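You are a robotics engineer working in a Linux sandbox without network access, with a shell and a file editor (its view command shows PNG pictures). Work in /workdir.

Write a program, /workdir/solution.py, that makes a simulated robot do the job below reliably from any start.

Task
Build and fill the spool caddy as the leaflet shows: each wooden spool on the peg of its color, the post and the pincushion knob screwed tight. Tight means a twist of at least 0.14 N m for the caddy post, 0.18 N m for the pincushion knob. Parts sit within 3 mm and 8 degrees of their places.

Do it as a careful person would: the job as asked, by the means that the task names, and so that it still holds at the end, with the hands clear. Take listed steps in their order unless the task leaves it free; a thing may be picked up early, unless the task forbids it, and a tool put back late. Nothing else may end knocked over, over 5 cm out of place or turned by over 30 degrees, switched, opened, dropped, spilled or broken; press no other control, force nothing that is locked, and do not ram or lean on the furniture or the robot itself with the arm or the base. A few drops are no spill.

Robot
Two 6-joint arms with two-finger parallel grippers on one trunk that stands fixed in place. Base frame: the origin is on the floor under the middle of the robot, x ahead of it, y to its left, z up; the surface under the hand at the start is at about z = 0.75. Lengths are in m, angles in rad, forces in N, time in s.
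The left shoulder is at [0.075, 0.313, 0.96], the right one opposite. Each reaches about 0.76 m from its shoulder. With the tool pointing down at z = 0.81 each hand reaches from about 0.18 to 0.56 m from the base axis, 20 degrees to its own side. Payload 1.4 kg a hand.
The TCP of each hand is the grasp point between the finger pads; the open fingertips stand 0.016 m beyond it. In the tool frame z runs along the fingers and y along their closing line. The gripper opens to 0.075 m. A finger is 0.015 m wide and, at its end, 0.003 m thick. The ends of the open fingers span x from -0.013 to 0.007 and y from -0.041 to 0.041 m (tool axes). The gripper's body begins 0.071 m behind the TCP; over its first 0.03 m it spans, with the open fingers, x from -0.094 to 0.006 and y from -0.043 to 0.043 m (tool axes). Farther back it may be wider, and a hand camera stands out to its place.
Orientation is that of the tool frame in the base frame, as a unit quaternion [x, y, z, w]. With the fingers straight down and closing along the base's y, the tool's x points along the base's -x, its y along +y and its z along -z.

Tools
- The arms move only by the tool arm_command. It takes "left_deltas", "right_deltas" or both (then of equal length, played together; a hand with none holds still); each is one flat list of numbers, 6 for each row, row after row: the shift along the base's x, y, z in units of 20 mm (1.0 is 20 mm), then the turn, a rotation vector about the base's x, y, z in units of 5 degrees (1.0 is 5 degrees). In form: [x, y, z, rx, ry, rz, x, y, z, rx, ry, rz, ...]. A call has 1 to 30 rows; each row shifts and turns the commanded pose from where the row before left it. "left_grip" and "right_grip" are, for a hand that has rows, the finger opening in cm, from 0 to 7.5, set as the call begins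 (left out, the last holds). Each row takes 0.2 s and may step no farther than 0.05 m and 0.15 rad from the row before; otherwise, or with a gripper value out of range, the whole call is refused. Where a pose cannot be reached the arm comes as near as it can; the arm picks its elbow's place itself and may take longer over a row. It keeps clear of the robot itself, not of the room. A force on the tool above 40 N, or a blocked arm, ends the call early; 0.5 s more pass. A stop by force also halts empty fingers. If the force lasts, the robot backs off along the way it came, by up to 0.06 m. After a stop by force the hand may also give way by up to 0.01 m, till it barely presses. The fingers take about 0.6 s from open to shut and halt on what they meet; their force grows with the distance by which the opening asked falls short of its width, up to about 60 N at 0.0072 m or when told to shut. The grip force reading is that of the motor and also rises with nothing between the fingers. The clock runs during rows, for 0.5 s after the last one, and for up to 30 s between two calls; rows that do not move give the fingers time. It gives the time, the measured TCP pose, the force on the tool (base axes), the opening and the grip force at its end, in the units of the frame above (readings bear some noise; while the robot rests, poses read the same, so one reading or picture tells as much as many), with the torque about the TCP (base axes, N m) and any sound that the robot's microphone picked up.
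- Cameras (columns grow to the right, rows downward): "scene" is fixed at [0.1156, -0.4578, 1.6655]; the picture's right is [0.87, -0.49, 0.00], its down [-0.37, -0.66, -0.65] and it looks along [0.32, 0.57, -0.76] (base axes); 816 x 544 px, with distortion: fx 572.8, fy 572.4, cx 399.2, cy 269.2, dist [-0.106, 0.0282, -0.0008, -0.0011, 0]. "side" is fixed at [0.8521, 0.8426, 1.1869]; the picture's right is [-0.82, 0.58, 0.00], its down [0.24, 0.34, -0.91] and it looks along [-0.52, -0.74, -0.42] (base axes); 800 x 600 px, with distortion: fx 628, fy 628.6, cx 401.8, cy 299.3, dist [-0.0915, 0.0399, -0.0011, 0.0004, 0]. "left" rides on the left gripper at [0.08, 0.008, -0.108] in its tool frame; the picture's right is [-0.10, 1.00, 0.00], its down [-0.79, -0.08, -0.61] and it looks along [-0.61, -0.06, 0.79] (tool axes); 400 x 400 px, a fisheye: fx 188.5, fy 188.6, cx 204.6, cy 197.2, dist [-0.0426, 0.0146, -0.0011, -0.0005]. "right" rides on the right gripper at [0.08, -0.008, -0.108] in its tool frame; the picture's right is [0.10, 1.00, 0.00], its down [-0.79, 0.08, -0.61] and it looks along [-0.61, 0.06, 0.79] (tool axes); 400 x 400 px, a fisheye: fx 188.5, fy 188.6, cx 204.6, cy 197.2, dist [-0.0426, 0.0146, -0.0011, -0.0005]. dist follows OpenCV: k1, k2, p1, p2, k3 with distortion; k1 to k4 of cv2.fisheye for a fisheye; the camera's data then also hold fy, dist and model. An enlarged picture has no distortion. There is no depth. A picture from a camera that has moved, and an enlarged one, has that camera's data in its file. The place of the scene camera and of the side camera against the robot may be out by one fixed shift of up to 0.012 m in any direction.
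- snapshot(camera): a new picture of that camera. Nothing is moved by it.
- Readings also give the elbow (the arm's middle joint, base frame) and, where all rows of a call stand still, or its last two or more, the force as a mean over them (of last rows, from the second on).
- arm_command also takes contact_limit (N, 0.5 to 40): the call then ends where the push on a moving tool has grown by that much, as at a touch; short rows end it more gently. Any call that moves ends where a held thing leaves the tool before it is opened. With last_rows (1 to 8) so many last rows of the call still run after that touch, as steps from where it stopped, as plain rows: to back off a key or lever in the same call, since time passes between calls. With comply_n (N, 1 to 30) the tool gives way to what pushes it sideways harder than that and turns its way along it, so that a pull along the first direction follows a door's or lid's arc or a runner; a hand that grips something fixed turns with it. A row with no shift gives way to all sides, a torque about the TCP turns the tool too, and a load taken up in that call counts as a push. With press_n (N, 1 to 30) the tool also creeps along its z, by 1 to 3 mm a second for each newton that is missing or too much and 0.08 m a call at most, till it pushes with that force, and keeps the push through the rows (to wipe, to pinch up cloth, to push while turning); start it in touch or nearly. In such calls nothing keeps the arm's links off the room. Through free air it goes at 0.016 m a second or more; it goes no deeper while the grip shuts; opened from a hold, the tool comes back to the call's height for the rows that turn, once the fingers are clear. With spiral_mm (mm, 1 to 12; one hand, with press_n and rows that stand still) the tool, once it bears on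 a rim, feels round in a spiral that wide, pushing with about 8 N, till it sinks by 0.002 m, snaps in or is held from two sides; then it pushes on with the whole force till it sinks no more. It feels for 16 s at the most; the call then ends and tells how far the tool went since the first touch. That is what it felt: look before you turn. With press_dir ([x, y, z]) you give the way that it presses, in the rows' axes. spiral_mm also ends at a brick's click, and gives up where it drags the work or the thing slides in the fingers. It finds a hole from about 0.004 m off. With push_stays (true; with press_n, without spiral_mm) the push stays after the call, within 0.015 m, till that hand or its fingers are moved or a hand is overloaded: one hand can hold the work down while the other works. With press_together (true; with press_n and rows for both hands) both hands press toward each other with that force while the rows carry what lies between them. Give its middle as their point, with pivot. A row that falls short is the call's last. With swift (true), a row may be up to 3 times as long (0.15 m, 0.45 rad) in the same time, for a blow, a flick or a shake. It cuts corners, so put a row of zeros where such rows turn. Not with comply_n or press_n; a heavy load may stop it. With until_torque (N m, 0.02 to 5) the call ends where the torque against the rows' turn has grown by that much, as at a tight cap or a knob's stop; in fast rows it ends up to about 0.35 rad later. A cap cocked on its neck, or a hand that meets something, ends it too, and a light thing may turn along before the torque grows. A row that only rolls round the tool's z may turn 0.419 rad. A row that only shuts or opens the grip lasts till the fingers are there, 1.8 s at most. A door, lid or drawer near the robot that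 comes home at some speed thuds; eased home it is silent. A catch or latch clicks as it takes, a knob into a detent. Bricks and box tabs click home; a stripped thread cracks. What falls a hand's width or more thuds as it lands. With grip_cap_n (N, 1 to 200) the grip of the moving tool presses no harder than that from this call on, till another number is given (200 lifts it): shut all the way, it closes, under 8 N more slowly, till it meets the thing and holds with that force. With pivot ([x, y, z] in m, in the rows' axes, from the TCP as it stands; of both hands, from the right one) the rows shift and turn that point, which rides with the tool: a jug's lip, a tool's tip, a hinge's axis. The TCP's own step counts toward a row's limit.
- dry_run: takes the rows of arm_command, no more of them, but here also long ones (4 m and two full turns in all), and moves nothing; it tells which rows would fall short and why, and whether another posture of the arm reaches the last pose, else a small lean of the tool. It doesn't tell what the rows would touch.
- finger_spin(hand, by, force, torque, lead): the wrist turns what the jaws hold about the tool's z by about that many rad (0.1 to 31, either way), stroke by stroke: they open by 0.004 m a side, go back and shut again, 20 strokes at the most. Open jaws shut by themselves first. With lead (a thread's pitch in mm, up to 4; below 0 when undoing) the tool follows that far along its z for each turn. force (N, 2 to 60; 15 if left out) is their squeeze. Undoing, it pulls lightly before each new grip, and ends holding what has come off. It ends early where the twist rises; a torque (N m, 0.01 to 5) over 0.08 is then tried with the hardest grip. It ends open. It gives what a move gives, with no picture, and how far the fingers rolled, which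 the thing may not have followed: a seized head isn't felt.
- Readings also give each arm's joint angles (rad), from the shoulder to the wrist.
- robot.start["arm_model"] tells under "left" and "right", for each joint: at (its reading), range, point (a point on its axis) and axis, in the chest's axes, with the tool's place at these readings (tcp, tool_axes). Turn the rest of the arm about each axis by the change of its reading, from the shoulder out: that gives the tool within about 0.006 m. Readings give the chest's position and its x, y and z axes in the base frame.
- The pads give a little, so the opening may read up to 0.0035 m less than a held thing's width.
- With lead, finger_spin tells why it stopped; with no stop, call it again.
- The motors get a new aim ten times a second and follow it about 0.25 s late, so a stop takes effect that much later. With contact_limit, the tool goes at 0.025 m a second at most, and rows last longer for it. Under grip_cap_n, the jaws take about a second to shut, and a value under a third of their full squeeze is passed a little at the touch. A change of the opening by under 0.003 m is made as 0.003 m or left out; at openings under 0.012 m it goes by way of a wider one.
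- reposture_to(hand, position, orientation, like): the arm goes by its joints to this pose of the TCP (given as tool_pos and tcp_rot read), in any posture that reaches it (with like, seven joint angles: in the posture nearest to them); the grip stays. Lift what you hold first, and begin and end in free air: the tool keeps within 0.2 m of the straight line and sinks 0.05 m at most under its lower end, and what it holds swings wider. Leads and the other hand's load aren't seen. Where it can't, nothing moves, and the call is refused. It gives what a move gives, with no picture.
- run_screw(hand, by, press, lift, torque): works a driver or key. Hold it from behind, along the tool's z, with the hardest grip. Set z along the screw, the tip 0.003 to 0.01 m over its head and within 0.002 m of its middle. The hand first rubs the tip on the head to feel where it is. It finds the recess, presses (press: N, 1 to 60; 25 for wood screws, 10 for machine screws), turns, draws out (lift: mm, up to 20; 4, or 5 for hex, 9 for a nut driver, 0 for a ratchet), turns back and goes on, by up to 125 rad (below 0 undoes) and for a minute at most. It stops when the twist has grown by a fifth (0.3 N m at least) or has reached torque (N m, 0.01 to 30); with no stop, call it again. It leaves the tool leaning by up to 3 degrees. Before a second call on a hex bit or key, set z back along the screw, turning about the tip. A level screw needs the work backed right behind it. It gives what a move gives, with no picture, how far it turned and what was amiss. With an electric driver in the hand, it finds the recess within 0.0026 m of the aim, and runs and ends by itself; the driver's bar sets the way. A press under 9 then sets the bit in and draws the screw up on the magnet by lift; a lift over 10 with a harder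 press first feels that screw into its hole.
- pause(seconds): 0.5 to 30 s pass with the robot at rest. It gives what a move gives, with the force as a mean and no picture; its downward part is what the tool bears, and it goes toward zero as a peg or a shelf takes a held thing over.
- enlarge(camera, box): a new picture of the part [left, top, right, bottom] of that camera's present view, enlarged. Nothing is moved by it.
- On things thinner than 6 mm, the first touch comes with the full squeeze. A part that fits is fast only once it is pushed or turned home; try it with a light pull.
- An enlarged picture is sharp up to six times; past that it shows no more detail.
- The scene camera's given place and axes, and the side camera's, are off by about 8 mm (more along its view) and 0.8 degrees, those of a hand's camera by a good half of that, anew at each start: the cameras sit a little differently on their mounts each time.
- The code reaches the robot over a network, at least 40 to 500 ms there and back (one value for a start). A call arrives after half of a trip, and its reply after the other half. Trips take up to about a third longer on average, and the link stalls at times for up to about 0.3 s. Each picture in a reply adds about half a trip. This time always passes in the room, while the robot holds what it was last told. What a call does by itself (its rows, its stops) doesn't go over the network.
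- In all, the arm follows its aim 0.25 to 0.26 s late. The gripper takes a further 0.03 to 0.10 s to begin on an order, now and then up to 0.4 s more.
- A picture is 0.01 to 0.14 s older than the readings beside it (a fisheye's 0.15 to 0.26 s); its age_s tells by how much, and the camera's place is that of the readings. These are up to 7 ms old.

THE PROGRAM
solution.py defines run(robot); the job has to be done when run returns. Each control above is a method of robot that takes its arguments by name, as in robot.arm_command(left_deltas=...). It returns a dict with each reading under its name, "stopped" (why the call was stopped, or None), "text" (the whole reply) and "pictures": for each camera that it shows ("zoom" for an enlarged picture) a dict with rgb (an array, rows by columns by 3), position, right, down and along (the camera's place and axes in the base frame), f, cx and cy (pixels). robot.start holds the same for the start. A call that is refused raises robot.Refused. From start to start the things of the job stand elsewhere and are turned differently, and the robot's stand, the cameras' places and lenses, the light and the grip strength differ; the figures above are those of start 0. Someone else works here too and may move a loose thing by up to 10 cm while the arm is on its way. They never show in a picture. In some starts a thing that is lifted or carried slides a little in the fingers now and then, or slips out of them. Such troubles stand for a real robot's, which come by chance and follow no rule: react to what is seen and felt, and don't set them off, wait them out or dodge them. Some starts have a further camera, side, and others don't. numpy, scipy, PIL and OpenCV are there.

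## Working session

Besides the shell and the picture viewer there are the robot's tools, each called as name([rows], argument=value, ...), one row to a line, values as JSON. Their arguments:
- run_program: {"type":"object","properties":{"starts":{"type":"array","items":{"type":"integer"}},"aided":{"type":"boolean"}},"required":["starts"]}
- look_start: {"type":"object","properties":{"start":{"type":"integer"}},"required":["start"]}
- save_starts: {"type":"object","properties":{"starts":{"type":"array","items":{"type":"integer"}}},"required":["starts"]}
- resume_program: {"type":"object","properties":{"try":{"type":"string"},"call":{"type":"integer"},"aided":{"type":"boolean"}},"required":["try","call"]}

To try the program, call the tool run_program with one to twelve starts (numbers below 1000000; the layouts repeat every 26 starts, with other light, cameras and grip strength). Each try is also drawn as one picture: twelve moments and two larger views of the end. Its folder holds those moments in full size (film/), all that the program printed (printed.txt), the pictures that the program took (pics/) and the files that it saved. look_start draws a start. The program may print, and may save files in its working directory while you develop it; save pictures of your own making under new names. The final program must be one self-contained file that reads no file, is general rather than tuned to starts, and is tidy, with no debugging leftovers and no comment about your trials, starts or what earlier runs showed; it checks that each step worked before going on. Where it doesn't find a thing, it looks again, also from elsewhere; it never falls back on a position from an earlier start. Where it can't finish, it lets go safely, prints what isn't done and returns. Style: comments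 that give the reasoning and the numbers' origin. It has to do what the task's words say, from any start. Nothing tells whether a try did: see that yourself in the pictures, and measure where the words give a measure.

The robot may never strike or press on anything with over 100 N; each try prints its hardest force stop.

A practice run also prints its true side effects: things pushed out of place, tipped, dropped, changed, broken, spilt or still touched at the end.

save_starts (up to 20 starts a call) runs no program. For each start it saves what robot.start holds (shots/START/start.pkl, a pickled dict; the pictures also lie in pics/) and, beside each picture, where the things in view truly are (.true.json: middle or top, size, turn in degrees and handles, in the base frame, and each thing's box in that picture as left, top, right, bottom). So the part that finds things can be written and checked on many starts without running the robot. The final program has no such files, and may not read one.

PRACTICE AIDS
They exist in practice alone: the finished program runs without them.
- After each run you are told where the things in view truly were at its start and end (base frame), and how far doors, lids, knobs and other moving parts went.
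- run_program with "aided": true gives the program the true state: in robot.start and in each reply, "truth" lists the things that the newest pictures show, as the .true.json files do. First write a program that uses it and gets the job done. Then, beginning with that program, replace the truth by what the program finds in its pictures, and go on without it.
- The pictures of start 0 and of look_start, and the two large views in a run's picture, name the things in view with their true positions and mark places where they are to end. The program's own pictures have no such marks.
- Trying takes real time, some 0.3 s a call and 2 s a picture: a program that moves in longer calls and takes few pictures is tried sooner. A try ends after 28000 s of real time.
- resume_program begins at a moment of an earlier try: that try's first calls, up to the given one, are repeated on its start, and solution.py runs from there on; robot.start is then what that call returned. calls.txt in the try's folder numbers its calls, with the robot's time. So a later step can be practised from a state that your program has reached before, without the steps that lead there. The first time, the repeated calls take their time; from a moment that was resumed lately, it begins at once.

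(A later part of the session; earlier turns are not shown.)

```bash
cd /workdir && cat src/35_finding.py src/45_calibration.py src/50_rig.py
```

```text
# ---------------------------------------------------------------------------------------------
# Finding things in pictures without knowing where they are.
# ---------------------------------------------------------------------------------------------

SURE = 0.2      # a fit that has this much more support than its kind needs is beyond doubt
HAND_SHADE = 0.35       # the share of a part's edges that the hand's shadow can blot out
LEVEL = doubt((0.01, 0.01, 0.002), (0.005, 0.005, 0.05))      # what is known of a thing that stands on the table


def level_map(view, image, centre, count, cell, z):
    """A picture laid flat on the level z, count cells each way from centre: places, values, in sight."""
    steps = np.arange(-count, count + 1) * cell
    places = np.stack(np.meshgrid(centre[0] + steps, centre[1] + steps, [z], indexing='ij'), -1)[:, :, 0]
    pixels = view.project(places)
    shown = view.shows(pixels)
    return places, sample(image, pixels) * shown, shown


def ring_of_colours(view, near, radius, z):
    """The base's rough pose within radius of near, by the ring of colours on the level z, or None."""
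    cell, rim = 4 * MM, 17      # the ring's radius is 17 cells
    count, discs = int(radius / cell), {}
    for colour in PEG_COLOURS[:-1]:
        places, patch, _ = level_map(view, view.likeness(colour), near, count + rim, cell, z)
        # A disc is a round patch with none of its colour around it.
        discs[colour] = cv2.GaussianBlur(patch, (0, 0), 2.0) - cv2.GaussianBlur(patch, (0, 0), 6.0)
    most, T = 0.5, None
    for yaw in np.arange(0, 360, 6) * DEG:
        votes = 0
        for colour, disc in discs.items():
            i, j = rim + np.round(turn(2, yaw)[:2, :2] @ PEGS[colour] * MM / cell).astype(int)
            votes = votes + np.minimum(disc[i:i + 2 * count + 1, j:j + 2 * count + 1], 0.3)
        i, j = np.unravel_index(votes.argmax(), votes.shape)
        if votes[i, j] > most:
            most, T = votes[i, j], shift(*places[i + rim, j + rim, :2], TABLE) @ turn(2, yaw)
    return T


def find_base(view, near, radius):
    """The fit of the empty base within radius of near, or None. The camera's pose may be degrees off."""
    T = ring_of_colours(view, near, radius, TABLE + 0.02)
    if T is None:
        return None
    # The middles of the discs bring the tilt near enough for the edges to take over.
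    seen = []
    for colour in PEG_COLOURS[:-1]:
        peg = np.r_[PEGS[colour] * MM, 0.02]
        places, patch, _ = level_map(view, view.likeness(colour), carry(T, peg[None])[0], 12, 2 * MM, TABLE + 0.02)
        if (patch > 0.2).sum() > 100:       # half a disc
            seen.append((peg, view.project(places[patch > 0.2].mean(0))))
    if len(seen) >= 3:
        pegs, middles = map(np.array, zip(*seen))
        scatter = 1.5 * MM * view.scale(T[:3, 3])

        def misfit(step):
            return np.r_[(view.project(carry(nudged(T, step), pegs)) - middles).ravel() / scatter, step / np.repeat([0.02, 0.07], 3)]
        T = nudged(T, least_squares(misfit, np.zeros(6), loss='soft_l1', x_scale=0.01).x)
    fit = Fit([(view, BASE)], T, doubt(0.02, 0.1), reaches=(10, 8, 6, 4, 3, 2, 2))
    return fit if fit.support > 0.4 else None


def find_leaflet(views, base):
    """The pose of the leaflet's foot. It stands behind the base and is paler than what is around it."""
    yaw, behind, aside = grid(heading_of(base[:3, 3]) + np.arange(-90, 91, 3) * DEG, np.arange(0.08, 0.22, 0.01), np.arange(-0.12, 0.121, 0.01))
    poses = shift(*base[:3, 3]) @ turn(2, yaw) @ shift(behind, aside)
    points, tangents, _ = LEAFLET.edges(None, 0.03)
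    outward = np.cross(SHEET[:3, 2], tangents)
    paler, facing = 0, []
    for view in views:
        # Its back is no paler than the table, and edge on it shows nothing.
        facing.append(unit(carry(inverse(poses @ SHEET), view.eye[None])[:, 0])[:, 2] > 0.25)
        inside, outside = (view.project(carry(poses, points + side * 0.01 * outward)) for side in (-1, 1))
        pale = view.blurred(1.0).min(2)
        rise = np.clip(sample(pale, inside) - sample(pale, outside), -30, 30) * view.shows(inside) * view.shows(outside)
        paler = paler + rise.mean(1) * facing[-1]
    fits = []
    while len(fits) < 25 and paler.max() > 0:
        guess = poses[paler.argmax()]
        sights = [(view, LEAFLET) for view, front in zip(views, facing) if front[paler.argmax()]]
        fits.append(Fit(sights, guess, LEVEL, reaches=(8, 6, 4, 3, 2)))
        paler[length(carry(poses, points) - carry(guess, points)).mean(1) < 0.03] = 0
    fit = max(fits, key=lambda fit: fit.support ** 2 * fit.seen, default=None)
    return on_table(fit.T) if fit and fit.support > 0.55 else None


def find_boards(views, base, leaflet):
    """The boards beside the base, as (pose, half side): squares of their wood's colour."""
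    cell, count = 4 * MM, 140
    maps = [level_map(view, view.likeness('board'), base[:3, 3], count, cell, TABLE + BOARD_HEIGHT) for view in views]
    places, wood = maps[0][0], np.float32(sum(m[1] for m in maps) / np.maximum(sum(m[2] for m in maps), 1))
    halves, yaws = grid(BOARD_HALVES, np.arange(0, 90, 3) * DEG)
    offsets = np.stack(np.mgrid[-40:41, -40:41], -1) * cell
    squares = [np.abs(offsets @ turn(2, yaw)[:2, :2]).max(2) / half for half, yaw in zip(halves, yaws)]
    fill = np.array([cv2.filter2D(wood, -1, (s < 1) / (s < 1).sum() - (abs(s - 1.1) < 0.1) / (abs(s - 1.1) < 0.1).sum()) for s in squares])
    # Wood beyond the table's edges is furniture, and behind the leaflet it is that one's stand.
    fill[:, (places[..., 0] < 0.25) | (np.abs(places[..., 1]) > 0.62) | (carry(inverse(leaflet), places)[..., 0] > 0)] = 0
    boards = []
    while fill.max() > 0.2:
        k, i, j = np.unravel_index(fill.argmax(), fill.shape)
        guess = shift(*places[i, j, :2], TABLE) @ turn(2, yaws[k])
        fits = [(Fit([(view, Outline(SQUARE * half + BOARD_HEIGHT * UP)) for view in views], guess, LEVEL, reaches=(8, 5, 3, 2)), half)
                for half in BOARD_HALVES]
        fit, half = max(fits, key=lambda trial: trial[0].support)
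        boards.append((on_table(fit.T), half))
        fill[:, length(places - places[i, j]) < 1.8 * half] = 0
    return boards


def peaks(places, heights, lowest, apart, count):
    """Up to count summits of a map, the highest first, as (height, place)."""
    found = []
    while len(found) < count and heights.max() > lowest:
        found.append((heights.max(), places.reshape(-1, 3)[heights.argmax()]))
        heights = heights * (length(places - found[-1][1]) > apart)
    return found


def white_labels(view, centre, radius):
    """Sightings of the white spool standing. Its side is as grey as the table, but its top is a pale ring round a dark bore."""
    cell = 1.5 * MM
    places, pale, shown = level_map(view, np.log(view.smooth.min(2) + 12), centre, int(radius / cell), cell, centre[2] + 0.045)
    pale, around = cv2.GaussianBlur(pale, (0, 0), 0.8), np.arange(8) * np.pi / 4
    label, outside = (np.sort([np.roll(pale, (round(r * np.cos(a)), round(r * np.sin(a))), (0, 1)) for a in around], 0)
                      for r in (8.5 * MM / cell, 16.5 * MM / cell))
    rings = (label[1] - np.maximum(pale, outside[5])) * cv2.erode(np.float32(shown), np.ones((15, 15)))
    return [(1 + clearness, place - 0.02 * UP) for clearness, place in peaks(places, rings, 0.1, 0.03, 2)]


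def sightings(view, kind, centre, radius):
    """Where within radius of centre a part of this kind may be: patches of its colour, as (clearness, place)."""
    likeness, found, surround = view.likeness(kind.colour), [], 0.7
    if kind.colour == 'white':
        # The table is of the same tint, but darker.
        pale = view.rgb.min(2)
        around = cv2.medianBlur(pale, 2 * min(int(0.04 * view.scale(centre)), 60) + 1)
        likeness = likeness * np.float32(np.clip((pale / (around + 1.0) - 1.08) / 0.12, 0, 1))
        found, surround = white_labels(view, centre, radius), 1.0
    cell = 1.5 * MM
    places, likeness, _ = level_map(view, likeness, centre, int(radius / cell), cell, centre[2] + 0.018)
    size = 0.6 * kind.shape.radius / cell
    patches = cv2.GaussianBlur(likeness, (0, 0), size) - surround * cv2.GaussianBlur(likeness, (0, 0), 2.5 * size)
    return found + peaks(places, patches, 0.05, 2 * kind.shape.span, 3)


def coloured(view, shape, T, finishes, others=()):
    """Whether these finishes show where the shape at T should have them."""
    spots = colour_spots(view, shape, T, others)
    likeness = np.hstack([[]] + [sample(view.likeness(finish), spots[finish]) for finish in finishes if finish in spots])
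    return len(likeness) > 5 and likeness.mean() > 0.3


def rimmed(view, shape, T, others):
    """Whether the white spool's rims are yellower than its thread. Paper and table have its tint, but no such rims."""
    spots = colour_spots(view, shape, T, others)
    yellowness = [np.median(sample(view.tint, spots[finish])[:, 1]) for finish in ('beech', 'white') if finish in spots]
    return len(yellowness) == 2 and yellowness[0] > yellowness[1] + 0.06


def refit(view, kind, T, radius, others=(), shade=0.0):
    """The fit of a part that is known to within radius, or None. shade is the share of its edges that may be too dark."""
    T, _ = slide(view, kind.shape, T, radius, others)
    fit = Fit([(view, kind.shape)], T, doubt(0.006, 0.1), others)
    # Seen side on, all rims of a spool's end fall on one line, and any straight edge would pass for them.
    edged = fit.seen > 15 and fit.support > (1 - shade) * kind.support and (shade or fit.weakest > 0.5 * kind.support)
    if edged and coloured(view, kind.shape, fit.T, [kind.colour], others):
        return fit if shade or kind.colour != 'white' or rimmed(view, kind.shape, fit.T, others) else None
    return None


def best_fit(*fits):
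    return max(filter(None, fits), key=lambda fit: fit.support, default=None)


def recognise(view, kind, near, radius, others=()):
    """The fit of a part that stands, lies or leans with its middle within radius of near, or None."""
    shape = kind.shape

    def tried(middle, heading, tilt, radius):
        T, agreement = slide(view, shape, shape.placed(middle, heading, tilt), radius, others, stride=4)
        return agreement, shape.middle(T), heading, tilt

    def best(trials):
        return max(trials, key=lambda trial: trial[0])

    # Headings are so fine that a part's ends are at most 4 mm from where they are tried.
    step = min(8 * MM / shape.span, 30 * DEG)
    headings = np.arange(0, np.pi / 2, step) if kind is TIER_KIND else [0.0]
    fit = refit(view, kind, shape.placed(*best(tried(near, heading, 0, radius) for heading in headings)[1:]), 2 * MM, others)
    if fit and fit.support > kind.support + SURE or kind is TIER_KIND:
        return fit
    fits = [fit]
    for tilt in (30, 60, 90) if kind.either_end else (90,) if kind is POST_KIND else (45, 85, 125):
        # Opposite leanings look much alike, so both halves of the compass are followed up.
        for half in (0, np.pi):
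            trial = best(tried(near, half + heading, tilt * DEG, radius) for heading in np.arange(0, np.pi, step))
            for size in step * np.array([0.5, 0.4, 0.2]):
                trial = best(tried(trial[1], trial[2] + i * size, trial[3] + j * size, 3 * MM) for i, j in zip(*grid((0, -1, 1), (0, -1, 1))))
            fits.append(refit(view, kind, shape.placed(*trial[1:]), 2 * MM, others))
    return best_fit(*fits)


def refit_held(view, kind, T, tool, others=()):
    """The fit of a held part, or None. It may have slid in the fingers, swung about the line between them, or stayed askew."""
    fits, pad = [refit(view, kind, T, 5 * MM, others, HAND_SHADE)], tool @ PAD
    for axis, most in (pad[:3, 1], 90), (unit(np.cross(pad[:3, 1], T[:3, 2])), 30):
        if not any(fit and fit.support > kind.support + 0.15 for fit in fits):
            swung = nudged(pad, np.arange(-most, most + 1, 7.5)[:, None] * DEG * np.r_[0, 0, 0, axis]) @ inverse(pad) @ T
            guess, _ = max((slide(view, kind.shape, guess, 0.012, others, stride=3) for guess in swung), key=lambda trial: trial[1])
            fits.append(refit(view, kind, guess, 2 * MM, others, HAND_SHADE))
    return best_fit(*fits)


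def register(view, shape, T, radius, others=()):
    """Corrects the view's pose so that it shows the shape at T. Gives that correction, or None if it is not there."""
    before = view.T
    view.T = T @ inverse(slide(view, shape, T, radius, others)[0]) @ view.T
    fit = Fit([(view, shape)], T, doubt(0.005, (0.012, 0.012, 0.03)), others)
    view.T = T @ inverse(fit.T) @ view.T
    return view.T @ inverse(before) if fit.support > 0.35 and fit.seen > 50 else None


def place_camera(arm, views):
    """Finds the camera's true place on the hand from (view, outline) of the fingers at several openings."""
    guess, _ = slide(*views[-1], np.eye(4), 0.014)
    fit = Fit(views, guess, doubt(0.005, 0.007), reaches=(14, 10, 8, 6, 4, 3, 2, 2))
    if fit.support < 0.4:
        raise Trouble(f'the {arm.name} fingers are not to be made out')
    arm.camera = inverse(fit.T) @ arm.camera_read


def calibrate(arms, sightings, base):
    """Sets the arms' errors such that all sightings of the base agree, and gives its pose.

    For each arm, a sighting holds its joints, the base's pose from the camera, and a weight.
    """
    sightings = [[np.array(column) for column in zip(*own)] for own in sightings]
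    cameras = [arm.camera for arm in arms]
    # Likely sizes of the unknowns, in mm and mrad.
    size = 1e-3 * np.r_[25, 25, 2, 20, np.tile(np.r_[     # the base: x, y, z, yaw; then for each arm:
        12, 15, 12, 50, 40, 60,             # offsets
        0, 0.4, 0.7, 1.5, 4, 1,             # sag, for each N m
        0.3, 0.3, 0.3, 5, 5, 5,             # the camera's place, beyond what the fingers showed
        8, 4, 4, 5, 8, 0], 2)]              # the arm's stand, which leans back by about 20 mrad

    def adopt(x):
        x = x * size
        for arm, own, camera in zip(arms, x[4:].reshape(2, 4, 6), cameras):
            arm.offset, arm.sag = own[0], USUAL_SAG + own[1]
            arm.camera = inverse(nudged(np.eye(4), own[2])) @ camera
            arm.askew = nudged(pose(position=arm.mount) @ turn(1, -0.02), own[3]) @ pose(position=-arm.mount)
        return shift(*(base[:3, 3] + x[:3])) @ turn(2, yaw_of(base) + x[3])

    def misfit(x):
        T = adopt(x)
        errors = [(weight @ between(arm.true(q) @ arm.camera @ seen, T)[..., None]).ravel()
                  for arm, (q, seen, weight) in zip(arms, sightings)]
        return np.concatenate(errors + [x])

    rough = least_squares(misfit, np.zeros(len(size))).x
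    return adopt(least_squares(misfit, rough, loss='soft_l1', f_scale=2.0).x)


# ---------------------------------------------------------------------------------------------
# The robot as a whole: moving and taking pictures.
# ---------------------------------------------------------------------------------------------

def raw_pixels(lens, slopes):
    """Where rays with these slopes (x/z, y/z) fall in a camera's own, distorted picture."""
    r = np.maximum(length(slopes), 1e-9)[:, None]
    k = lens.get('dist', np.zeros(2))
    angle = np.arctan(r) if lens.get('model') == 'fisheye' else np.minimum(r, 1.2)
    return slopes / r * angle * (1 + k[0] * angle ** 2 + k[1] * angle ** 4) * lens['f'] + [lens['cx'], lens['cy']]


class Rig:
    def __init__(self, robot):
        self.robot, self.clock = robot, robot.start['clock']
        self.arms = [Arm(name, robot.start) for name in ('left', 'right')]
        self.lenses = robot.start['pictures']
        self.fixed = {name: camera_pose(lens) for name, lens in self.lenses.items() if name in ('scene', 'side')}
        self.cameras = [name for name in ('scene', 'left', 'right', 'side') if name in self.lenses]

    def call(self, tool, **arguments):
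        try:
            reply = getattr(self.robot, tool)(**arguments)
        except self.robot.Refused as refusal:
            raise Trouble(f'{tool} was refused: {refusal}') from refusal
        self.clock = reply['clock']
        for arm in self.arms:
            arm.note(reply)
        return reply

    def send(self, arm, commands, grip=None):
        rows = arm.rows(commands)
        if grip is not None:
            arm.grip = float(np.clip(grip, 0, WIDEST))
        for part in np.array_split(rows, (len(rows) + 29) // 30):
            order = {arm.name + '_deltas': part.ravel().tolist()}
            if grip is not None:
                order[arm.name + '_grip'], grip = 100 * arm.grip, None
            reply = self.call('arm_command', **order)
            if reply['stopped'] or 'out of reach' in reply['text']:
                self.regain(arm)
                if reply['stopped'] or np.abs(rows).max() > 0.05:       # an arm that was only to stay put is still in its place
                    raise Trouble(f"the {arm.name} arm was stopped: {reply['stopped'] or 'it cannot go on that way'}")

    def move(self, arm, goals=None, grip=None, settle=2):
        """Runs the arm through these goals and rests for settle rows; grip is the opening (m) from the start on."""
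        commands = arm.led(arm.paced([arm.goal] if goals is None else goals))
        self.send(arm, commands + commands[-1:] * settle, grip)

    def jog(self, arm, change, rows=1, free=False):
        """Moves only the joints that are to change. All are left at ease, so that friction holds them.

        Friction and load differ with arm and posture, so a jog through free air corrects the lead for the next.
        """
        way = np.sign(change)
        goal = arm.q + change + (way - arm.way) * np.abs(way) * PLAY
        pushes = np.linspace(goal - change, goal, rows + 1)[1:] + lead(goal, way) + arm.bias + way * arm.stiction
        self.fumble(arm, [*pushes, pushes[-1], pushes[-1], goal + lead(goal, 0) + arm.bias])
        if free:
            short = np.clip(goal - arm.q, -0.012, 0.012) * np.abs(way)
            arm.bias = np.clip(arm.bias + 0.22 * short, -0.012, 0.012)
            arm.stiction = np.clip(arm.stiction + 0.13 * short * way, -0.004, 0.006)

    def wiggle(self, arm, point, force):
        """Presses straight down at a riding point, while a side push of a third of that goes once round.

        A bore that friction holds on its peg's chamfer, or jams lower down, slides home under this.
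        """
        around = heading_of(arm.mount - point) + np.arange(8) // 2 * np.pi / 2
        pushes = force * np.r_[[-UP], 0.37 * np.c_[np.cos(around), np.sin(around), 0 * around] - UP, [-UP, -UP]]
        sinking = lead(arm.q, np.array([0, 1, 1, 0.5, 0, 0]))
        self.fumble(arm, [arm.pushing(arm.q, point, push) + sinking for push in pushes])
        self.jog(arm, np.zeros(6))

    def fumble(self, arm, commands):
        """Sends commands that move the joints so little that only the readings tell how the gears then bear."""
        before = arm.q
        self.send(arm, commands)
        arm.way = np.clip(arm.way + (arm.q - before) / PLAY, -1, 1)
        arm.goal = arm.now

    def tell(self, arm, T):
        """Gives the command T outright, for later rows to count from. False if the robot will not take it."""
        with suppress(Trouble):
            self.call('reposture_to', hand=arm.name, position=T[:3, 3].tolist(), orientation=Rotation.from_matrix(T[:3, :3]).as_quat().tolist())
            arm.told = T
            return True
        return False

    def regain(self, arm):
        """The last command is in doubt after a stop; so give a known one, within the joints' ranges."""
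        if not any(self.tell(arm, shift(z=lift) @ arm.read(arm.within(arm.q))) for lift in (0.005, 0.03)):
            arm.told = arm.read(arm.q)
        arm.goal = arm.now

    def arrive(self, arm, q, before=(), grip=None):
        """Goes through the goals in before and comes to rest at q, by the lead-in. A stretched arm takes 2 s to calm down."""
        via = q + LEAD_IN
        goals = [*before, *arm.sweep(via, before[-1] if len(before) else None), via, *np.linspace(via, q, 4)[1:]]
        self.move(arm, goals, grip, settle=10 if q[2] < JOINT_LOW[2] + 0.15 else 2)

    def cameras_from(self, arm):
        """All cameras, this arm's first."""
        return sorted(self.cameras, key=lambda name: name != arm.name)

    def camera(self, name):
        return self.fixed[name] if name in self.fixed else next(arm.tool @ arm.camera for arm in self.arms if arm.name == name)

    def enlarge(self, name, T, points):
        """An enlarged picture that holds these points, from the camera now at T."""
        local = carry(inverse(T), points)
        slopes = np.clip(local[:, :2] / np.maximum(local[:, 2:], 0.02), -1.3, 1.3)
        (x0, y0), (x1, y1) = slopes.min(0), slopes.max(0)
        corners = raw_pixels(self.lenses[name], np.array([(x0, y0), (x0, y1), (x1, y0), (x1, y1)]))
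        size = np.array(self.lenses[name]['rgb'].shape[1::-1])
        low = np.clip([corners[:2, 0].max(), corners[::2, 1].max()], 0, size)
        high = np.clip([corners[2:, 0].min(), corners[1::2, 1].min()], 0, size)
        half = np.maximum(high - low, size / 5.5) / 2       # past six times a picture only gets blurred
        middle = np.clip((low + high) / 2, half, size - half)
        box = [int(round(edge)) for edge in np.r_[middle - half, middle + half]]
        return self.robot.enlarge(camera=name, box=box)['pictures']['zoom']

    def look(self, name, points):
        """An enlarged view of these points."""
        picture = self.enlarge(name, self.camera(name), points)
        for arm in self.arms:
            if arm.name == name:
                # The picture's pose is a finer and later reading of the joints than the last reply.
                arm.q = joints_for(camera_pose(picture) @ inverse(arm.camera_read), arm.mount)
        return self.masked(name, picture, points.mean(0))

    def masked(self, name, picture, point):
        """A view from the camera as it now stands, with the arms masked where they are in front of point."""
        view = View(picture, self.camera(name))
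        for arm in self.arms:
            for piece in arm.hulls()[:2] if arm.name == name else arm.hulls():
                depths = (piece - view.eye) @ view.T[:3, 2]
                if arm.name == name:
                    view.cover(piece, 3)
                elif depths.min() > 0.02 and length(piece - view.eye).min() < length(point - view.eye):
                    view.cover(piece, int(2 * MM * view.scale(point)) + 1)
        return view
```

```bash
cd /workdir && cat src/40_arm.py src/55_world.py
```

```text
# ---------------------------------------------------------------------------------------------
# The arms. Lengths are those of robot.start["arm_model"]. Joints are counted alike for both
# arms: yaw, three pitches, wrist yaw and roll, all zero with the upper arm upright and the
# forearm and fingers pointing ahead.
# ---------------------------------------------------------------------------------------------

SHOULDER_OUT, UPPER_ARM, FOREARM, WRIST_LINK = 0.02, 0.264, (0.245, 0.06), 0.0741
WRIST_TO_TOOL = shift(x=0.1662, z=-0.044) @ turn(1, np.pi / 2)
# The arm's ranges less a margin. The elbow stays 18 degrees short of straight: near full
# stretch the robot's own solver hunts, and the hand wanders by centimetres.
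JOINT_LOW = np.array([-1.9, -1.45, -1.02, -1.47, -1.35, -1.98])
JOINT_HIGH = np.array([1.9, 1.98, 1.35, 1.47, 1.35, 1.98])
# Friction and play make a joint stop short, by an amount that repeats only if it always arrives
# slowly and from the same side. So exact moves begin at this offset from their goal: about 13 mm
# above it, with the sideways shifts of shoulder and wrist cancelling.
LEAD_IN = np.array([0.012, -0.028, -0.012, 0.032, -0.03, 0.024])
# Commands less readings at rest (rad): a joint droops by DROOP for each N m of load, and friction stops it
# short by FRICTION, and by DRAG more for each N m. Eased along, it goes in jerks of JERK.
DROOP, FRICTION = np.array([0, 0.3, 0.95, 1, 9, 0]) * 1e-3, np.array([6.5, 8.4, 5, 10.3, 11.4, 11.5]) * 1e-3
DRAG, JERK = np.array([0, 1.46, 2, 7.8, 11, 0]) * 1e-3, np.array([3, 5, 6, 13, 7, 10]) * 1e-3

# The motors act as springs (N m/rad); with these figures the force read is the force asked, to 2 N.
STIFFNESS = np.array([80.0, 80.0, 80.0, 10.0, 10.0, 10.0])
# How far the links usually give for each N m, and half the play of each gear (rad).
USUAL_SAG, PLAY = np.array([0, 0.75, 1.4, 5.5, 7.0, 0]) * 1e-3, np.array([3.0, 1.3, 0.4, 0.7, 1.9, 1.0]) * 1e-3
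PAD = shift(z=0.010)        # the middle of what the pads bear on, in the tool frame
WIDEST, REACH = 0.075, 0.79        # of the fingers, and of the fingertips from the shoulder


def finger_balls(opening):
    """The fingers as balls (x, y, z, radius) in the tool frame that follow their outline, in clusters of eight."""
    z, across, outer = grid([16, 12, 7, 2, -4, -12, -21, -32, -44, -57, -69], np.linspace(0, 1, 4), [0, 1])
    flare = np.interp(z, [-57, -20.9, 12.15, 16], [-93, -34.7, -8.9, 3])
    thickness = np.interp(z, [-57, -40.9, -12.4, 14.1, 16], [24, 19.4, 7.8, 3, 2])
    fingers = both_fingers(np.c_[6 + across * (flare - 6), outer * thickness, z] * MM, opening)
    return np.c_[np.vstack(fingers), np.tile(np.clip(0.06 * (2 - z), 0, 4), 2) * MM]


def hand_balls(opening):
    """The whole hand. Its body is as the task gives it; the camera is a 20 mm cube on a stalk, to one side or the other."""
    z, around = grid([-95, -135], np.arange(8) * np.pi / 4)
    body = np.c_[-44 + 28 * np.cos(around), 28 * np.sin(around), z, 24 + 0 * z]
    y, corner = grid([-12, 0, 12], np.arange(4) * np.pi / 2 - 7 * DEG)
    camera = np.c_[82.4 + 7 * np.cos(corner), y, -111.2 + 7 * np.sin(corner), 6.5 + 0 * y]
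    stalk = np.linspace((68, 0, -124, 10), (30, 0, -136, 10), 4)
    return np.r_[finger_balls(opening), np.r_[body, camera, stalk] * MM]


# The forearm's outer half and the wrist, each in its joint's frame, as pictures show them. The wrist's
# yaw motor stands out by 95 mm, on the side away from the camera.
FOREARM_BALLS = np.r_[np.linspace((120, 0, 60, 36), (220, 0, 60, 36), 6), [(245, -12, 60, 42), (245, 12, 60, 42)]] * MM
WRIST_BALLS = np.array([(37, 0, 0, 42), (74, 0, 0, 45), (74, 0, 50, 34), (40, 0, 65, 30),
                        (59, 0, 76, 21), (89, 0, 76, 21), (74, -15, 76, 21), (74, 15, 76, 21)]) * MM


def links(q, mount):
    """Frames of the six joints, then the tool's pose."""
    q = np.moveaxis(q, -1, 0)
    steps = (turn(2, q[0]), shift(x=SHOULDER_OUT) @ turn(1, q[1]), shift(z=UPPER_ARM) @ turn(1, q[2]),
             shift(x=FOREARM[0], z=FOREARM[1]) @ turn(1, q[3]), shift(x=WRIST_LINK) @ turn(2, q[4]),
             turn(0, q[5]), WRIST_TO_TOOL)
    frames = [pose(position=mount)]
    for step in steps:
        frames.append(frames[-1] @ step)
    return frames[1:]


def joints_for(T, mount):
    """Joints that put the tool at T with the elbow up; a straight elbow where T is out of reach."""
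    wrist = T @ inverse(WRIST_TO_TOOL)
    x, y, z = np.moveaxis(wrist[..., :3, 3] - mount, -1, 0)
    yaw = np.arctan2(y, x)
    wrist = turn(2, -yaw) @ wrist
    side, pitch = np.arcsin(np.clip(wrist[..., 1, 0], -1, 1)), np.arctan2(-wrist[..., 2, 0], wrist[..., 0, 0])
    wrist = turn(2, -side) @ turn(1, -pitch) @ wrist
    x, z = np.hypot(x, y) - SHOULDER_OUT - WRIST_LINK * np.cos(pitch), z + WRIST_LINK * np.sin(pitch)
    span, forearm = np.hypot(x, z), np.hypot(*FOREARM)
    shoulder = np.arctan2(x, z) - np.arccos(np.clip((span ** 2 + UPPER_ARM ** 2 - forearm ** 2) / (2 * span * UPPER_ARM), -1, 1))
    both = np.arctan2(FOREARM[1], FOREARM[0]) - np.arctan2(z - UPPER_ARM * np.cos(shoulder), x - UPPER_ARM * np.sin(shoulder))
    return np.stack([yaw, shoulder, both - shoulder, wrap(pitch - both), side,
                     np.arctan2(wrist[..., 2, 1], wrist[..., 1, 1])], -1)


def gravity_load(q):
    """Torque of the arm's weight on each joint (N m), from rough masses; only its trend matters."""
    frames = links(q, np.zeros(3))
    places = [frame[..., :3, 3] for frame in frames]
    lumps = [(1.47, (places[1] + places[2]) / 2), (0.98, (places[2] + places[3]) / 2), (0.47, (places[3] + places[4]) / 2),
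             (0.4, places[4]), (0.7, carry(frames[6], np.array([[-0.03, 0, -0.09]]))[..., 0, :])]
    load = np.zeros(np.shape(q))
    for joint, axis in ((1, 1), (2, 1), (3, 1), (4, 2), (5, 0)):
        moment = sum(mass * np.cross(place - places[joint], -9.81 * UP) for mass, place in lumps[joint - 1:])
        load[..., joint] = (moment * frames[joint][..., :3, axis]).sum(-1)
    return load


def lead(q, way):
    """How far a command has to be ahead of the joints q to move them this way (1 or -1), or to leave them at ease (0)."""
    load = gravity_load(q)
    return way * (FRICTION + DRAG * np.abs(load)) - DROOP * load


def camera_pose(picture):
    axes = np.array([picture['right'], picture['down'], picture['along']], float).T
    return pose(Rotation.from_matrix(axes).as_matrix(), picture['position'])


class Arm:
    """One arm: what its motors read, how its links truly stand, and what it was last told.

    A joint truly stands at reading + offset + sag * load - PLAY * way, where way, from -1 to 1, tells
    which flank of the gear bears. The whole arm stands a little askew. Calibration finds these figures.
    """

    def __init__(self, name, start):
        self.name, self.side = name, 1 if name == 'left' else -1
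        self.mount = np.array([0.06, 0.3 * self.side, 0.96])
        self.offset, self.sag, self.askew = np.zeros(6), USUAL_SAG, np.eye(4)
        self.way = np.ones(6)
        self.bias, self.stiction = np.zeros(6), np.zeros(6)     # what jogs have shown the lead to lack, both ways alike and opposed
        self.note(start)
        self.told, self.goal = self.read(self.q), self.q
        self.camera_read = inverse(self.told) @ camera_pose(start['pictures'][name])
        self.camera = self.camera_read      # its true place on the hand, once that is measured
        self.grip = self.opening
        # At home the hand is drawn back and high, out of the other's way, and its camera overlooks the table.
        home = pose(position=self.mount) @ turn(2, 0.45 * self.side) @ shift(0.24, 0, 0.08)
        self.home = joints_for(home @ tool_facing(-0.9 * self.side, 28 * DEG), self.mount)

    def note(self, reply):
        rotation = Rotation.from_quat(reply[self.name + '_tcp_rot']).as_matrix()
        self.q = joints_for(pose(rotation, reply[self.name + '_tool_pos']), self.mount)
        self.opening, self.force, self.moment = (np.array(reply[self.name + key]) for key in ('_opening', '_force', '_moment'))

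    def read(self, q):
        return links(q, self.mount)[-1]

    def bent(self, q):
        return q + self.offset + self.sag * gravity_load(q)

    def true(self, q):
        return self.askew @ self.read(self.bent(q))

    @property
    def now(self):
        """The reading with the play taken out: what goals are given in."""
        return self.q - PLAY * self.way

    @property
    def tool(self):
        return self.true(self.now)

    @property
    def holding(self):
        """Whether something keeps the fingers from where they were told to go."""
        return self.opening > self.grip + 0.0025

    def posture(self, T):
        """How the joints truly stand with the tool at T."""
        return joints_for(inverse(self.askew) @ T, self.mount)

    def solve(self, T):
        q = self.posture(T) - self.offset
        return q - self.sag * gravity_load(q)

    def margin(self, q):
        """How far (rad) the tightest joint is inside its range."""
        return np.minimum(q - JOINT_LOW, JOINT_HIGH - q).min(-1)

    def within(self, q):
        """The joints q, brought into range. As the elbow is bent, shoulder and wrist go along to keep the hand's height."""
        return np.clip(q + np.maximum(JOINT_LOW[2] - q[..., 2:3], 0) * [0, -0.5, 1, -0.5, 0, 0], JOINT_LOW, JOINT_HIGH)

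    def motion(self, q, point):
        """How a point that rides with the tool shifts and turns for each joint (6 joints x 6)."""
        rider = inverse(self.true(q)) @ pose(position=point)
        return between(self.true(q) @ rider, self.true(q + 1e-4 * np.eye(6)) @ rider) / 1e-4

    def slant(self, point):
        """The way that a riding point takes when the shoulder alone lifts it, for each metre of height."""
        way = self.motion(self.now, point)[1, :3]
        return way / way[2]

    def share(self, point, step, exact):
        """Changes of the joints that come nearest to this step of a riding point, each part as exact as given."""
        effect = self.motion(self.now, point).T / exact[:, None]
        return np.linalg.solve(effect.T @ effect + np.eye(6) / 0.04 ** 2, effect.T @ (step / exact))

    def pushing(self, q, point, force):
        """The joints q, overdrawn so that the springs push with this force at a riding point."""
        return q + self.motion(q, point)[:, :3] @ force / STIFFNESS

    def hulls(self):
        """Convex pieces that hold the arm as it stands, fingers first."""
        frames = self.askew @ np.array(links(self.bent(self.now), self.mount))
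        root = np.array([(7, 27, -59), (7, 20, -71), (7, 0, -71), (-96, 0, -71), (-96, 0, -57), (-96, 20, -57)]) * MM
        pieces = [carry(frames[6], finger) for finger in both_fingers(np.r_[FINGER, root], self.opening)]
        around = np.arange(16) * np.pi / 4
        body = np.c_[-0.044 + 0.052 * np.cos(around), 0.052 * np.sin(around), np.repeat([-0.071, -0.19], 8)]
        camera = np.r_[ball(self.camera[:3, 3], 0.025), ball(-0.11 * UP, 0.015)]
        wrist = np.vstack([ball(lump[:3], 1.25 * lump[3]) for lump in WRIST_BALLS])
        joints = [ball(frame[:3, 3], 0.065) for frame in frames[[0, 2, 3, 4]]]
        pieces += [np.r_[a, b] for a, b in zip(joints, joints[1:])]
        return pieces + [carry(frames[3], wrist), carry(frames[6], body), carry(frames[6], camera)]

    def line(self, T, speed=0.08, start=None):
        """Goals, one a row (0.2 s), that take the tool straight to T."""
        begin = self.true(self.goal) if start is None else start
        step = between(begin, T)
        count = int(max(length(step[:3]) / speed, length(step[3:]) / (5 * speed)) / 0.2) + 1
        return self.solve(nudged(begin, np.arange(1, count + 1)[:, None] / count * step))

    def sweep(self, q, start=None):
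        """Goals that take the joints evenly to q, at the pace that a row allows."""
        begin = self.goal if start is None else start
        tools = self.read(np.linspace(begin, q, 21))
        steps = between(tools[:-1], tools[1:])
        count = int(20 * max(length(steps[:, :3]).max() / 0.036, length(steps[:, 3:]).max() / 0.115)) + 1
        return np.linspace(begin, q, count + 1)[1:]

    def paced(self, goals):
        """These goals, with more in between where the elbow would swing fast near its stretch: that sets the arm rocking."""
        path = np.vstack([self.goal, goals])
        pace = 0.03 + 0.25 * np.maximum(np.minimum(path[:-1, 2], path[1:, 2]) - JOINT_LOW[2], 0)
        counts = (np.abs(np.diff(path[:, 2])) / pace).astype(int) + 1
        return np.vstack([np.linspace(a, b, count + 1)[1:] for a, b, count in zip(path, path[1:], counts)])

    def led(self, goals):
        """Joint commands for these goals: each joint is led by its friction and play."""
        path = np.vstack([self.goal, goals])
        commands, self.way = [], np.where(self.way < 0, -1.0, 1.0)
        for i, q in enumerate(goals):
            # A joint is turned round only for a motion that is worth it.
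            ahead = path[i + 1:i + 6] - path[i]
            back = ((q - path[i]) * self.way < 0) & ((ahead * self.way).min(0) < -0.001)
            self.way = np.where(back, -self.way, self.way)
            commands.append(q + self.way * PLAY + lead(q, self.way))
        self.goal = goals[-1]
        return commands

    def rows(self, commands):
        """The rows of arm_command that lead through these joint commands, from the last one on."""
        rows = []
        for T in self.read(np.array(commands)):
            step = between(self.told, T)
            count = int(max(length(step[:3]) / 0.049, length(step[3:]) / 0.147)) + 1
            # The robot rounds each row to four places; unless that is allowed for, its command drifts off ours.
            rows += [np.round(step / count, 4)] * count
            self.told = nudged(self.told, count * rows[-1])
        return np.array(rows) / np.repeat([0.02, 5 * DEG], 3)

    def trim(self, miss, rates):
        """The change of up to three joints that takes most off a miss; rates tell what each joint does to it."""
        best = miss @ miss, np.zeros(6)
        for joints in combinations_with_replacement((0, 2, 3, 4, 5), 3):
            free = np.isin(np.arange(6), joints)
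            change = -np.linalg.pinv(rates.T * free) @ miss
            change = free * np.sign(change) * np.maximum(np.abs(change), 0.7 * JERK)
            # Jerks scatter the outcome, and so does the play of a joint that is turned round. The rates hold
            # only for small changes: on an arm of 0.6 m an arc leaves its tangent by 0.3 m times the angle squared.
            scatter = free * (0.3 * JERK + 0.5 * PLAY * (change * self.way < 0)) * length(rates)
            left = np.r_[miss + change @ rates, scatter, 0.3 * change ** 2]
            best = min(best, (left @ left, change), key=lambda option: option[0])
        return best[1]



# ---------------------------------------------------------------------------------------------
# What is known about the table and the things on it.
# ---------------------------------------------------------------------------------------------

@dataclass(eq=False)
class Seat:
    """Where a part belongs on its host: the pose there, and how far up the peg reaches from that."""
    host: 'Thing'
    T: np.ndarray
    peg: float
    leeway: float = 0.0     # how far outward of it whole moves aim, so as not to brush what stands inward

    @property
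    def pose(self):
        return self.host.T @ self.T

    @property
    def aside(self):
        return self.leeway * unit((self.pose - self.host.T)[:3, 3] * [1, 1, 0])


@dataclass(eq=False)
class Thing:
    kind: Kind
    seats: list = ()            # the seats that it may take
    T: np.ndarray = None        # None while it is not known where it is
    seat: Seat = None           # the seat that it has taken
    thread: float = 0.0         # how high a threaded part rests until it is screwed down
    press: float = 0.0          # the push (N) under which it is tightened
    tight: bool = False
    sunk: float = 0.0           # how much lower than at T it showed to a hand close by

    @property
    def middle(self):
        return self.kind.shape.middle(self.T)

    @property
    def done(self):
        return self.seat is not None and (self.tight or not self.thread)


def distances(points, solid):
    """Signed distances to a cylinder (pose, (radius, half height)) or a box (pose, three half sides)."""
    T, half = solid
    local = np.abs((points - T[:3, 3]) @ T[:3, :3])
    if len(half) == 2:
        local = np.stack([np.hypot(local[..., 0], local[..., 1]), local[..., 2]], -1)
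    return length(np.maximum(local - half, 0)) + np.minimum((local - half).max(-1), 0)


def gaps(poses, balls, solids, within):
    """For each pose of a body made of balls, its gap to each solid; within for those that are farther."""
    clusters = balls.reshape(-1, 8, 4)
    middles = clusters[..., :3].mean(1)
    reach = (length(clusters[..., :3] - middles[:, None]) + clusters[..., 3]).max(1)
    middles = carry(poses, middles)
    found = np.full((len(poses), len(solids)), within)
    for k, solid in enumerate(solids):
        i, j = np.nonzero(distances(middles, solid) - reach < within)
        if len(i):
            np.minimum.at(found[:, k], i, (distances(carry(poses[i], clusters[j, :, :3]), solid) - clusters[j, :, 3]).min(1))
    return found


def clearances(arm, tools, balls, solids, within):
    """The same for an arm at these tool poses: its forearm, its wrist, and the balls that ride with the tool."""
    forearm, wrist = arm.askew @ np.array(links(arm.posture(tools), arm.mount)[2:4])
    return np.min([gaps(*body, solids, within) for body in ((forearm, FOREARM_BALLS), (wrist, WRIST_BALLS), (tools, balls))], 0)


def solids_of(kind, T):
    return [(T @ shift(x, y, (low + high) / 2), (r, (high - low) / 2)) for x, y, r, low, high in np.array(kind.bulk) * MM]


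def balls_of(kind, T):
    """A part as rings of balls, in the frame that T is given in."""
    bulk = np.array(kind.bulk) * MM
    piece, level, around = grid(np.arange(len(bulk)), [0, 0.5, 1], np.arange(8) * np.pi / 4)
    x, y, r, low, high = bulk[piece].T
    return np.c_[carry(T, np.c_[x + 0.9 * r * np.cos(around), y + 0.9 * r * np.sin(around), low + level * (high - low)]), 0.1 * r]


class World:
    def __init__(self):
        self.base = base = Thing(BASE_KIND)
        # The base slips on the table at about 0.2 N m, and 0.055 N m later for each newton on it. Turned
        # until it slips under these pushes, either thread gets about 0.35 N m, twice what is asked.
        self.post = Thing(POST_KIND, [Seat(base, shift(z=0.02), 0.0138)], thread=0.003, press=3.0)
        self.tier = tier = Thing(TIER_KIND, [Seat(base, shift(z=0.0997), 0.0299)])
        self.knob = Thing(KNOB_KIND, [Seat(tier, shift(z=0.0177), 0.0122)], thread=0.006, press=2.0)
        spools = [Thing(SPOOL_KINDS[colour], [Seat(base, shift(*PEGS[colour] * MM, 0.0201), 0.0293)])
                  for colour in ('green', 'yellow', 'orange', 'red', 'white', 'purple', 'blue')]
        # A bobbin on its pin is 6 mm from the knob, and a whole move may stray by as much.
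        pins = [Seat(tier, shift(*pin * MM, 0.0068), 0.014, leeway=0.005) for pin in PINS]
        # What each of the leaflet's steps adds to the base.
        self.stages = [[self.post], spools[:4], spools[4:], [tier], [self.knob],
                       [Thing(BOBBIN_KIND, pins[:3]) for _ in range(3)], [Thing(THIMBLE_KIND, pins[3:])]]
        self.parts = sum(self.stages, [])
        self.boards, self.leaflet = [], None

    def things(self, *without):
        return [thing for thing in (self.base, *self.parts) if thing.T is not None and thing not in without]

    def shapes(self, *without):
        return [(thing.kind.shape, thing.T) for thing in self.things(*without)]

    def missing(self, kind):
        """A part of this kind whose place is not known, or None."""
        return next((part for part in self.parts if part.kind is kind and part.T is None), None)

    def loose(self, near, radius):
        """The parts not yet seated that are within radius of near, nearest first."""
        parts = sorted((part for part in self.parts if part.T is not None and not part.seat), key=lambda part: length(part.middle - near))
        return [part for part in parts if length(part.middle - near) < radius]

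    def in_line(self, kind, point, eye):
        """Whether a known part of this kind lies on the line of sight to point, and so is what shows there."""
        return any(length(np.cross(thing.middle - eye, unit(point - eye))) < 1.5 * kind.shape.radius
                   for thing in self.things() if thing.kind is kind)

    def built(self, host):
        """The shape of the base or the tier with all that is seated on it."""
        return Shape(*[body for part in self.riding(host) for body in part.kind.shape.moved(*(inverse(host.T) @ part.T)[:3, 3] / MM)])

    def free_seats(self, part):
        return [seat for seat in part.seats if not any(other.seat is seat for other in self.parts)]

    def ready_for(self, part):
        """Whether what the part rests on is in place."""
        below = self.post if part is self.tier else part.seats[0].host
        return below is self.base or below.done

    def riding(self, host):
        """The host and all that is seated on it."""
        return [host] + [rider for part in self.parts if part.seat and part.seat.host is host for rider in self.riding(part)]

    def follow(self, host, T):
        """Takes in that the base or the tier is now at T; the tier turns on its own, but shifts with the base."""
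        move, spin = pose(position=(T - host.T)[:3, 3] * [1, 1, 0]), about(host.T[:3, 3], turn(2, yaw_of(T) - yaw_of(host.T)))
        for thing in self.riding(self.base):
            thing.T = move @ (spin if thing in self.riding(host) else np.eye(4)) @ thing.T

    def ground(self, points):
        """Height of the table, board or base under these points."""
        heights = np.full(points.shape[:-1], TABLE)
        for board, half in self.boards:
            heights[np.abs((points - board[:3, 3]) @ board[:3, :2]).max(-1) < half] = TABLE + BOARD_HEIGHT
        heights[length((points - self.base.T[:3, 3])[..., :2]) < 0.084] = TABLE + 0.02
        return heights

    def aloft(self, kind, T):
        """Whether a part at T is clear of the ground."""
        rims = carry(T, kind.shape.rims)
        return (rims[:, 2] - self.ground(rims)).min() > 3 * MM

    def solids(self, *without):
        """All that a hand has to miss. Tops count 1 mm low, since a fingertip may graze them."""
        solids = [(shift(z=TABLE - 0.501), (2.0, 2.0, 0.5)),
                  (shift(z=TABLE), (0.15, 0.5, 0.24)),      # the beam that the arms stand on
                  (shift(y=1.2), (2.0, 0.5, 2.0)), (shift(y=-1.2), (2.0, 0.5, 2.0))]        # furniture beside the table
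        solids += [(shift(0.06, y, TABLE), (0.15, 0.105)) for y in (-0.3, 0.3)]        # the robot keeps its hands this far from its shoulders
        for board, half in self.boards:
            solids.append((board, (half, half, BOARD_HEIGHT - MM)))
            # The pins are too small to be told from afar, so all four sides are taken to have them.
            solids += [(board @ turn(2, side * np.pi / 2) @ pin, (0.003, 0.006)) for side in range(4) for pin in BOARD_PINS if half > 0.1]
        if self.leaflet is not None:
            solids.append((self.leaflet @ SHEET @ shift(z=-0.01), SHEET_HALF + [0.002, 0.002, 0.011]))
            solids.append((self.leaflet @ SHEET @ shift(z=-0.1), (0.15, 0.16, 0.1)))        # its props
        return solids + [solid for thing in self.things(*without) for solid in solids_of(thing.kind, thing.T)]

    def settled(self, kind, T, eye):
        """A part's measured pose, put right by what is known: it stands straight and on the ground."""
        shape, axis = kind.shape, T[:3, 2] * (-1 if kind.either_end and T[2, 2] < 0 else 1)
        tilt, middle = np.arccos(np.clip(axis[2], -1, 1)), shape.middle(T)
        T = shape.placed(middle, yaw_of(T)) if tilt < 7 * DEG else shape.placed(middle, heading_of(axis), tilt)
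        rims, (distance, height) = carry(T, shape.rims), (length(eye - middle), (eye - middle)[2])
        # One picture tells the distance to about 1 % from close by and 4 % from a metre off, and a camera's
        # height is known to 1.5 mm. Each gives way in its measure.
        unsure = (0.006 + 0.03 * distance) * height
        share = unsure ** 2 / (unsure ** 2 + (1.5 * MM) ** 2)
        for ground, deeper in (self.ground(rims), 0.0), (self.ground(middle), 0.015):
            above = (rims[:, 2] - ground).min()
            if max(above, -above - deeper) < 3 * MM + 0.04 * height:
                along = lowered(pose(position=middle), eye, above)[:3, 3] - middle
                return pose(position=share * along - (1 - share) * above * UP) @ T
        return T
```

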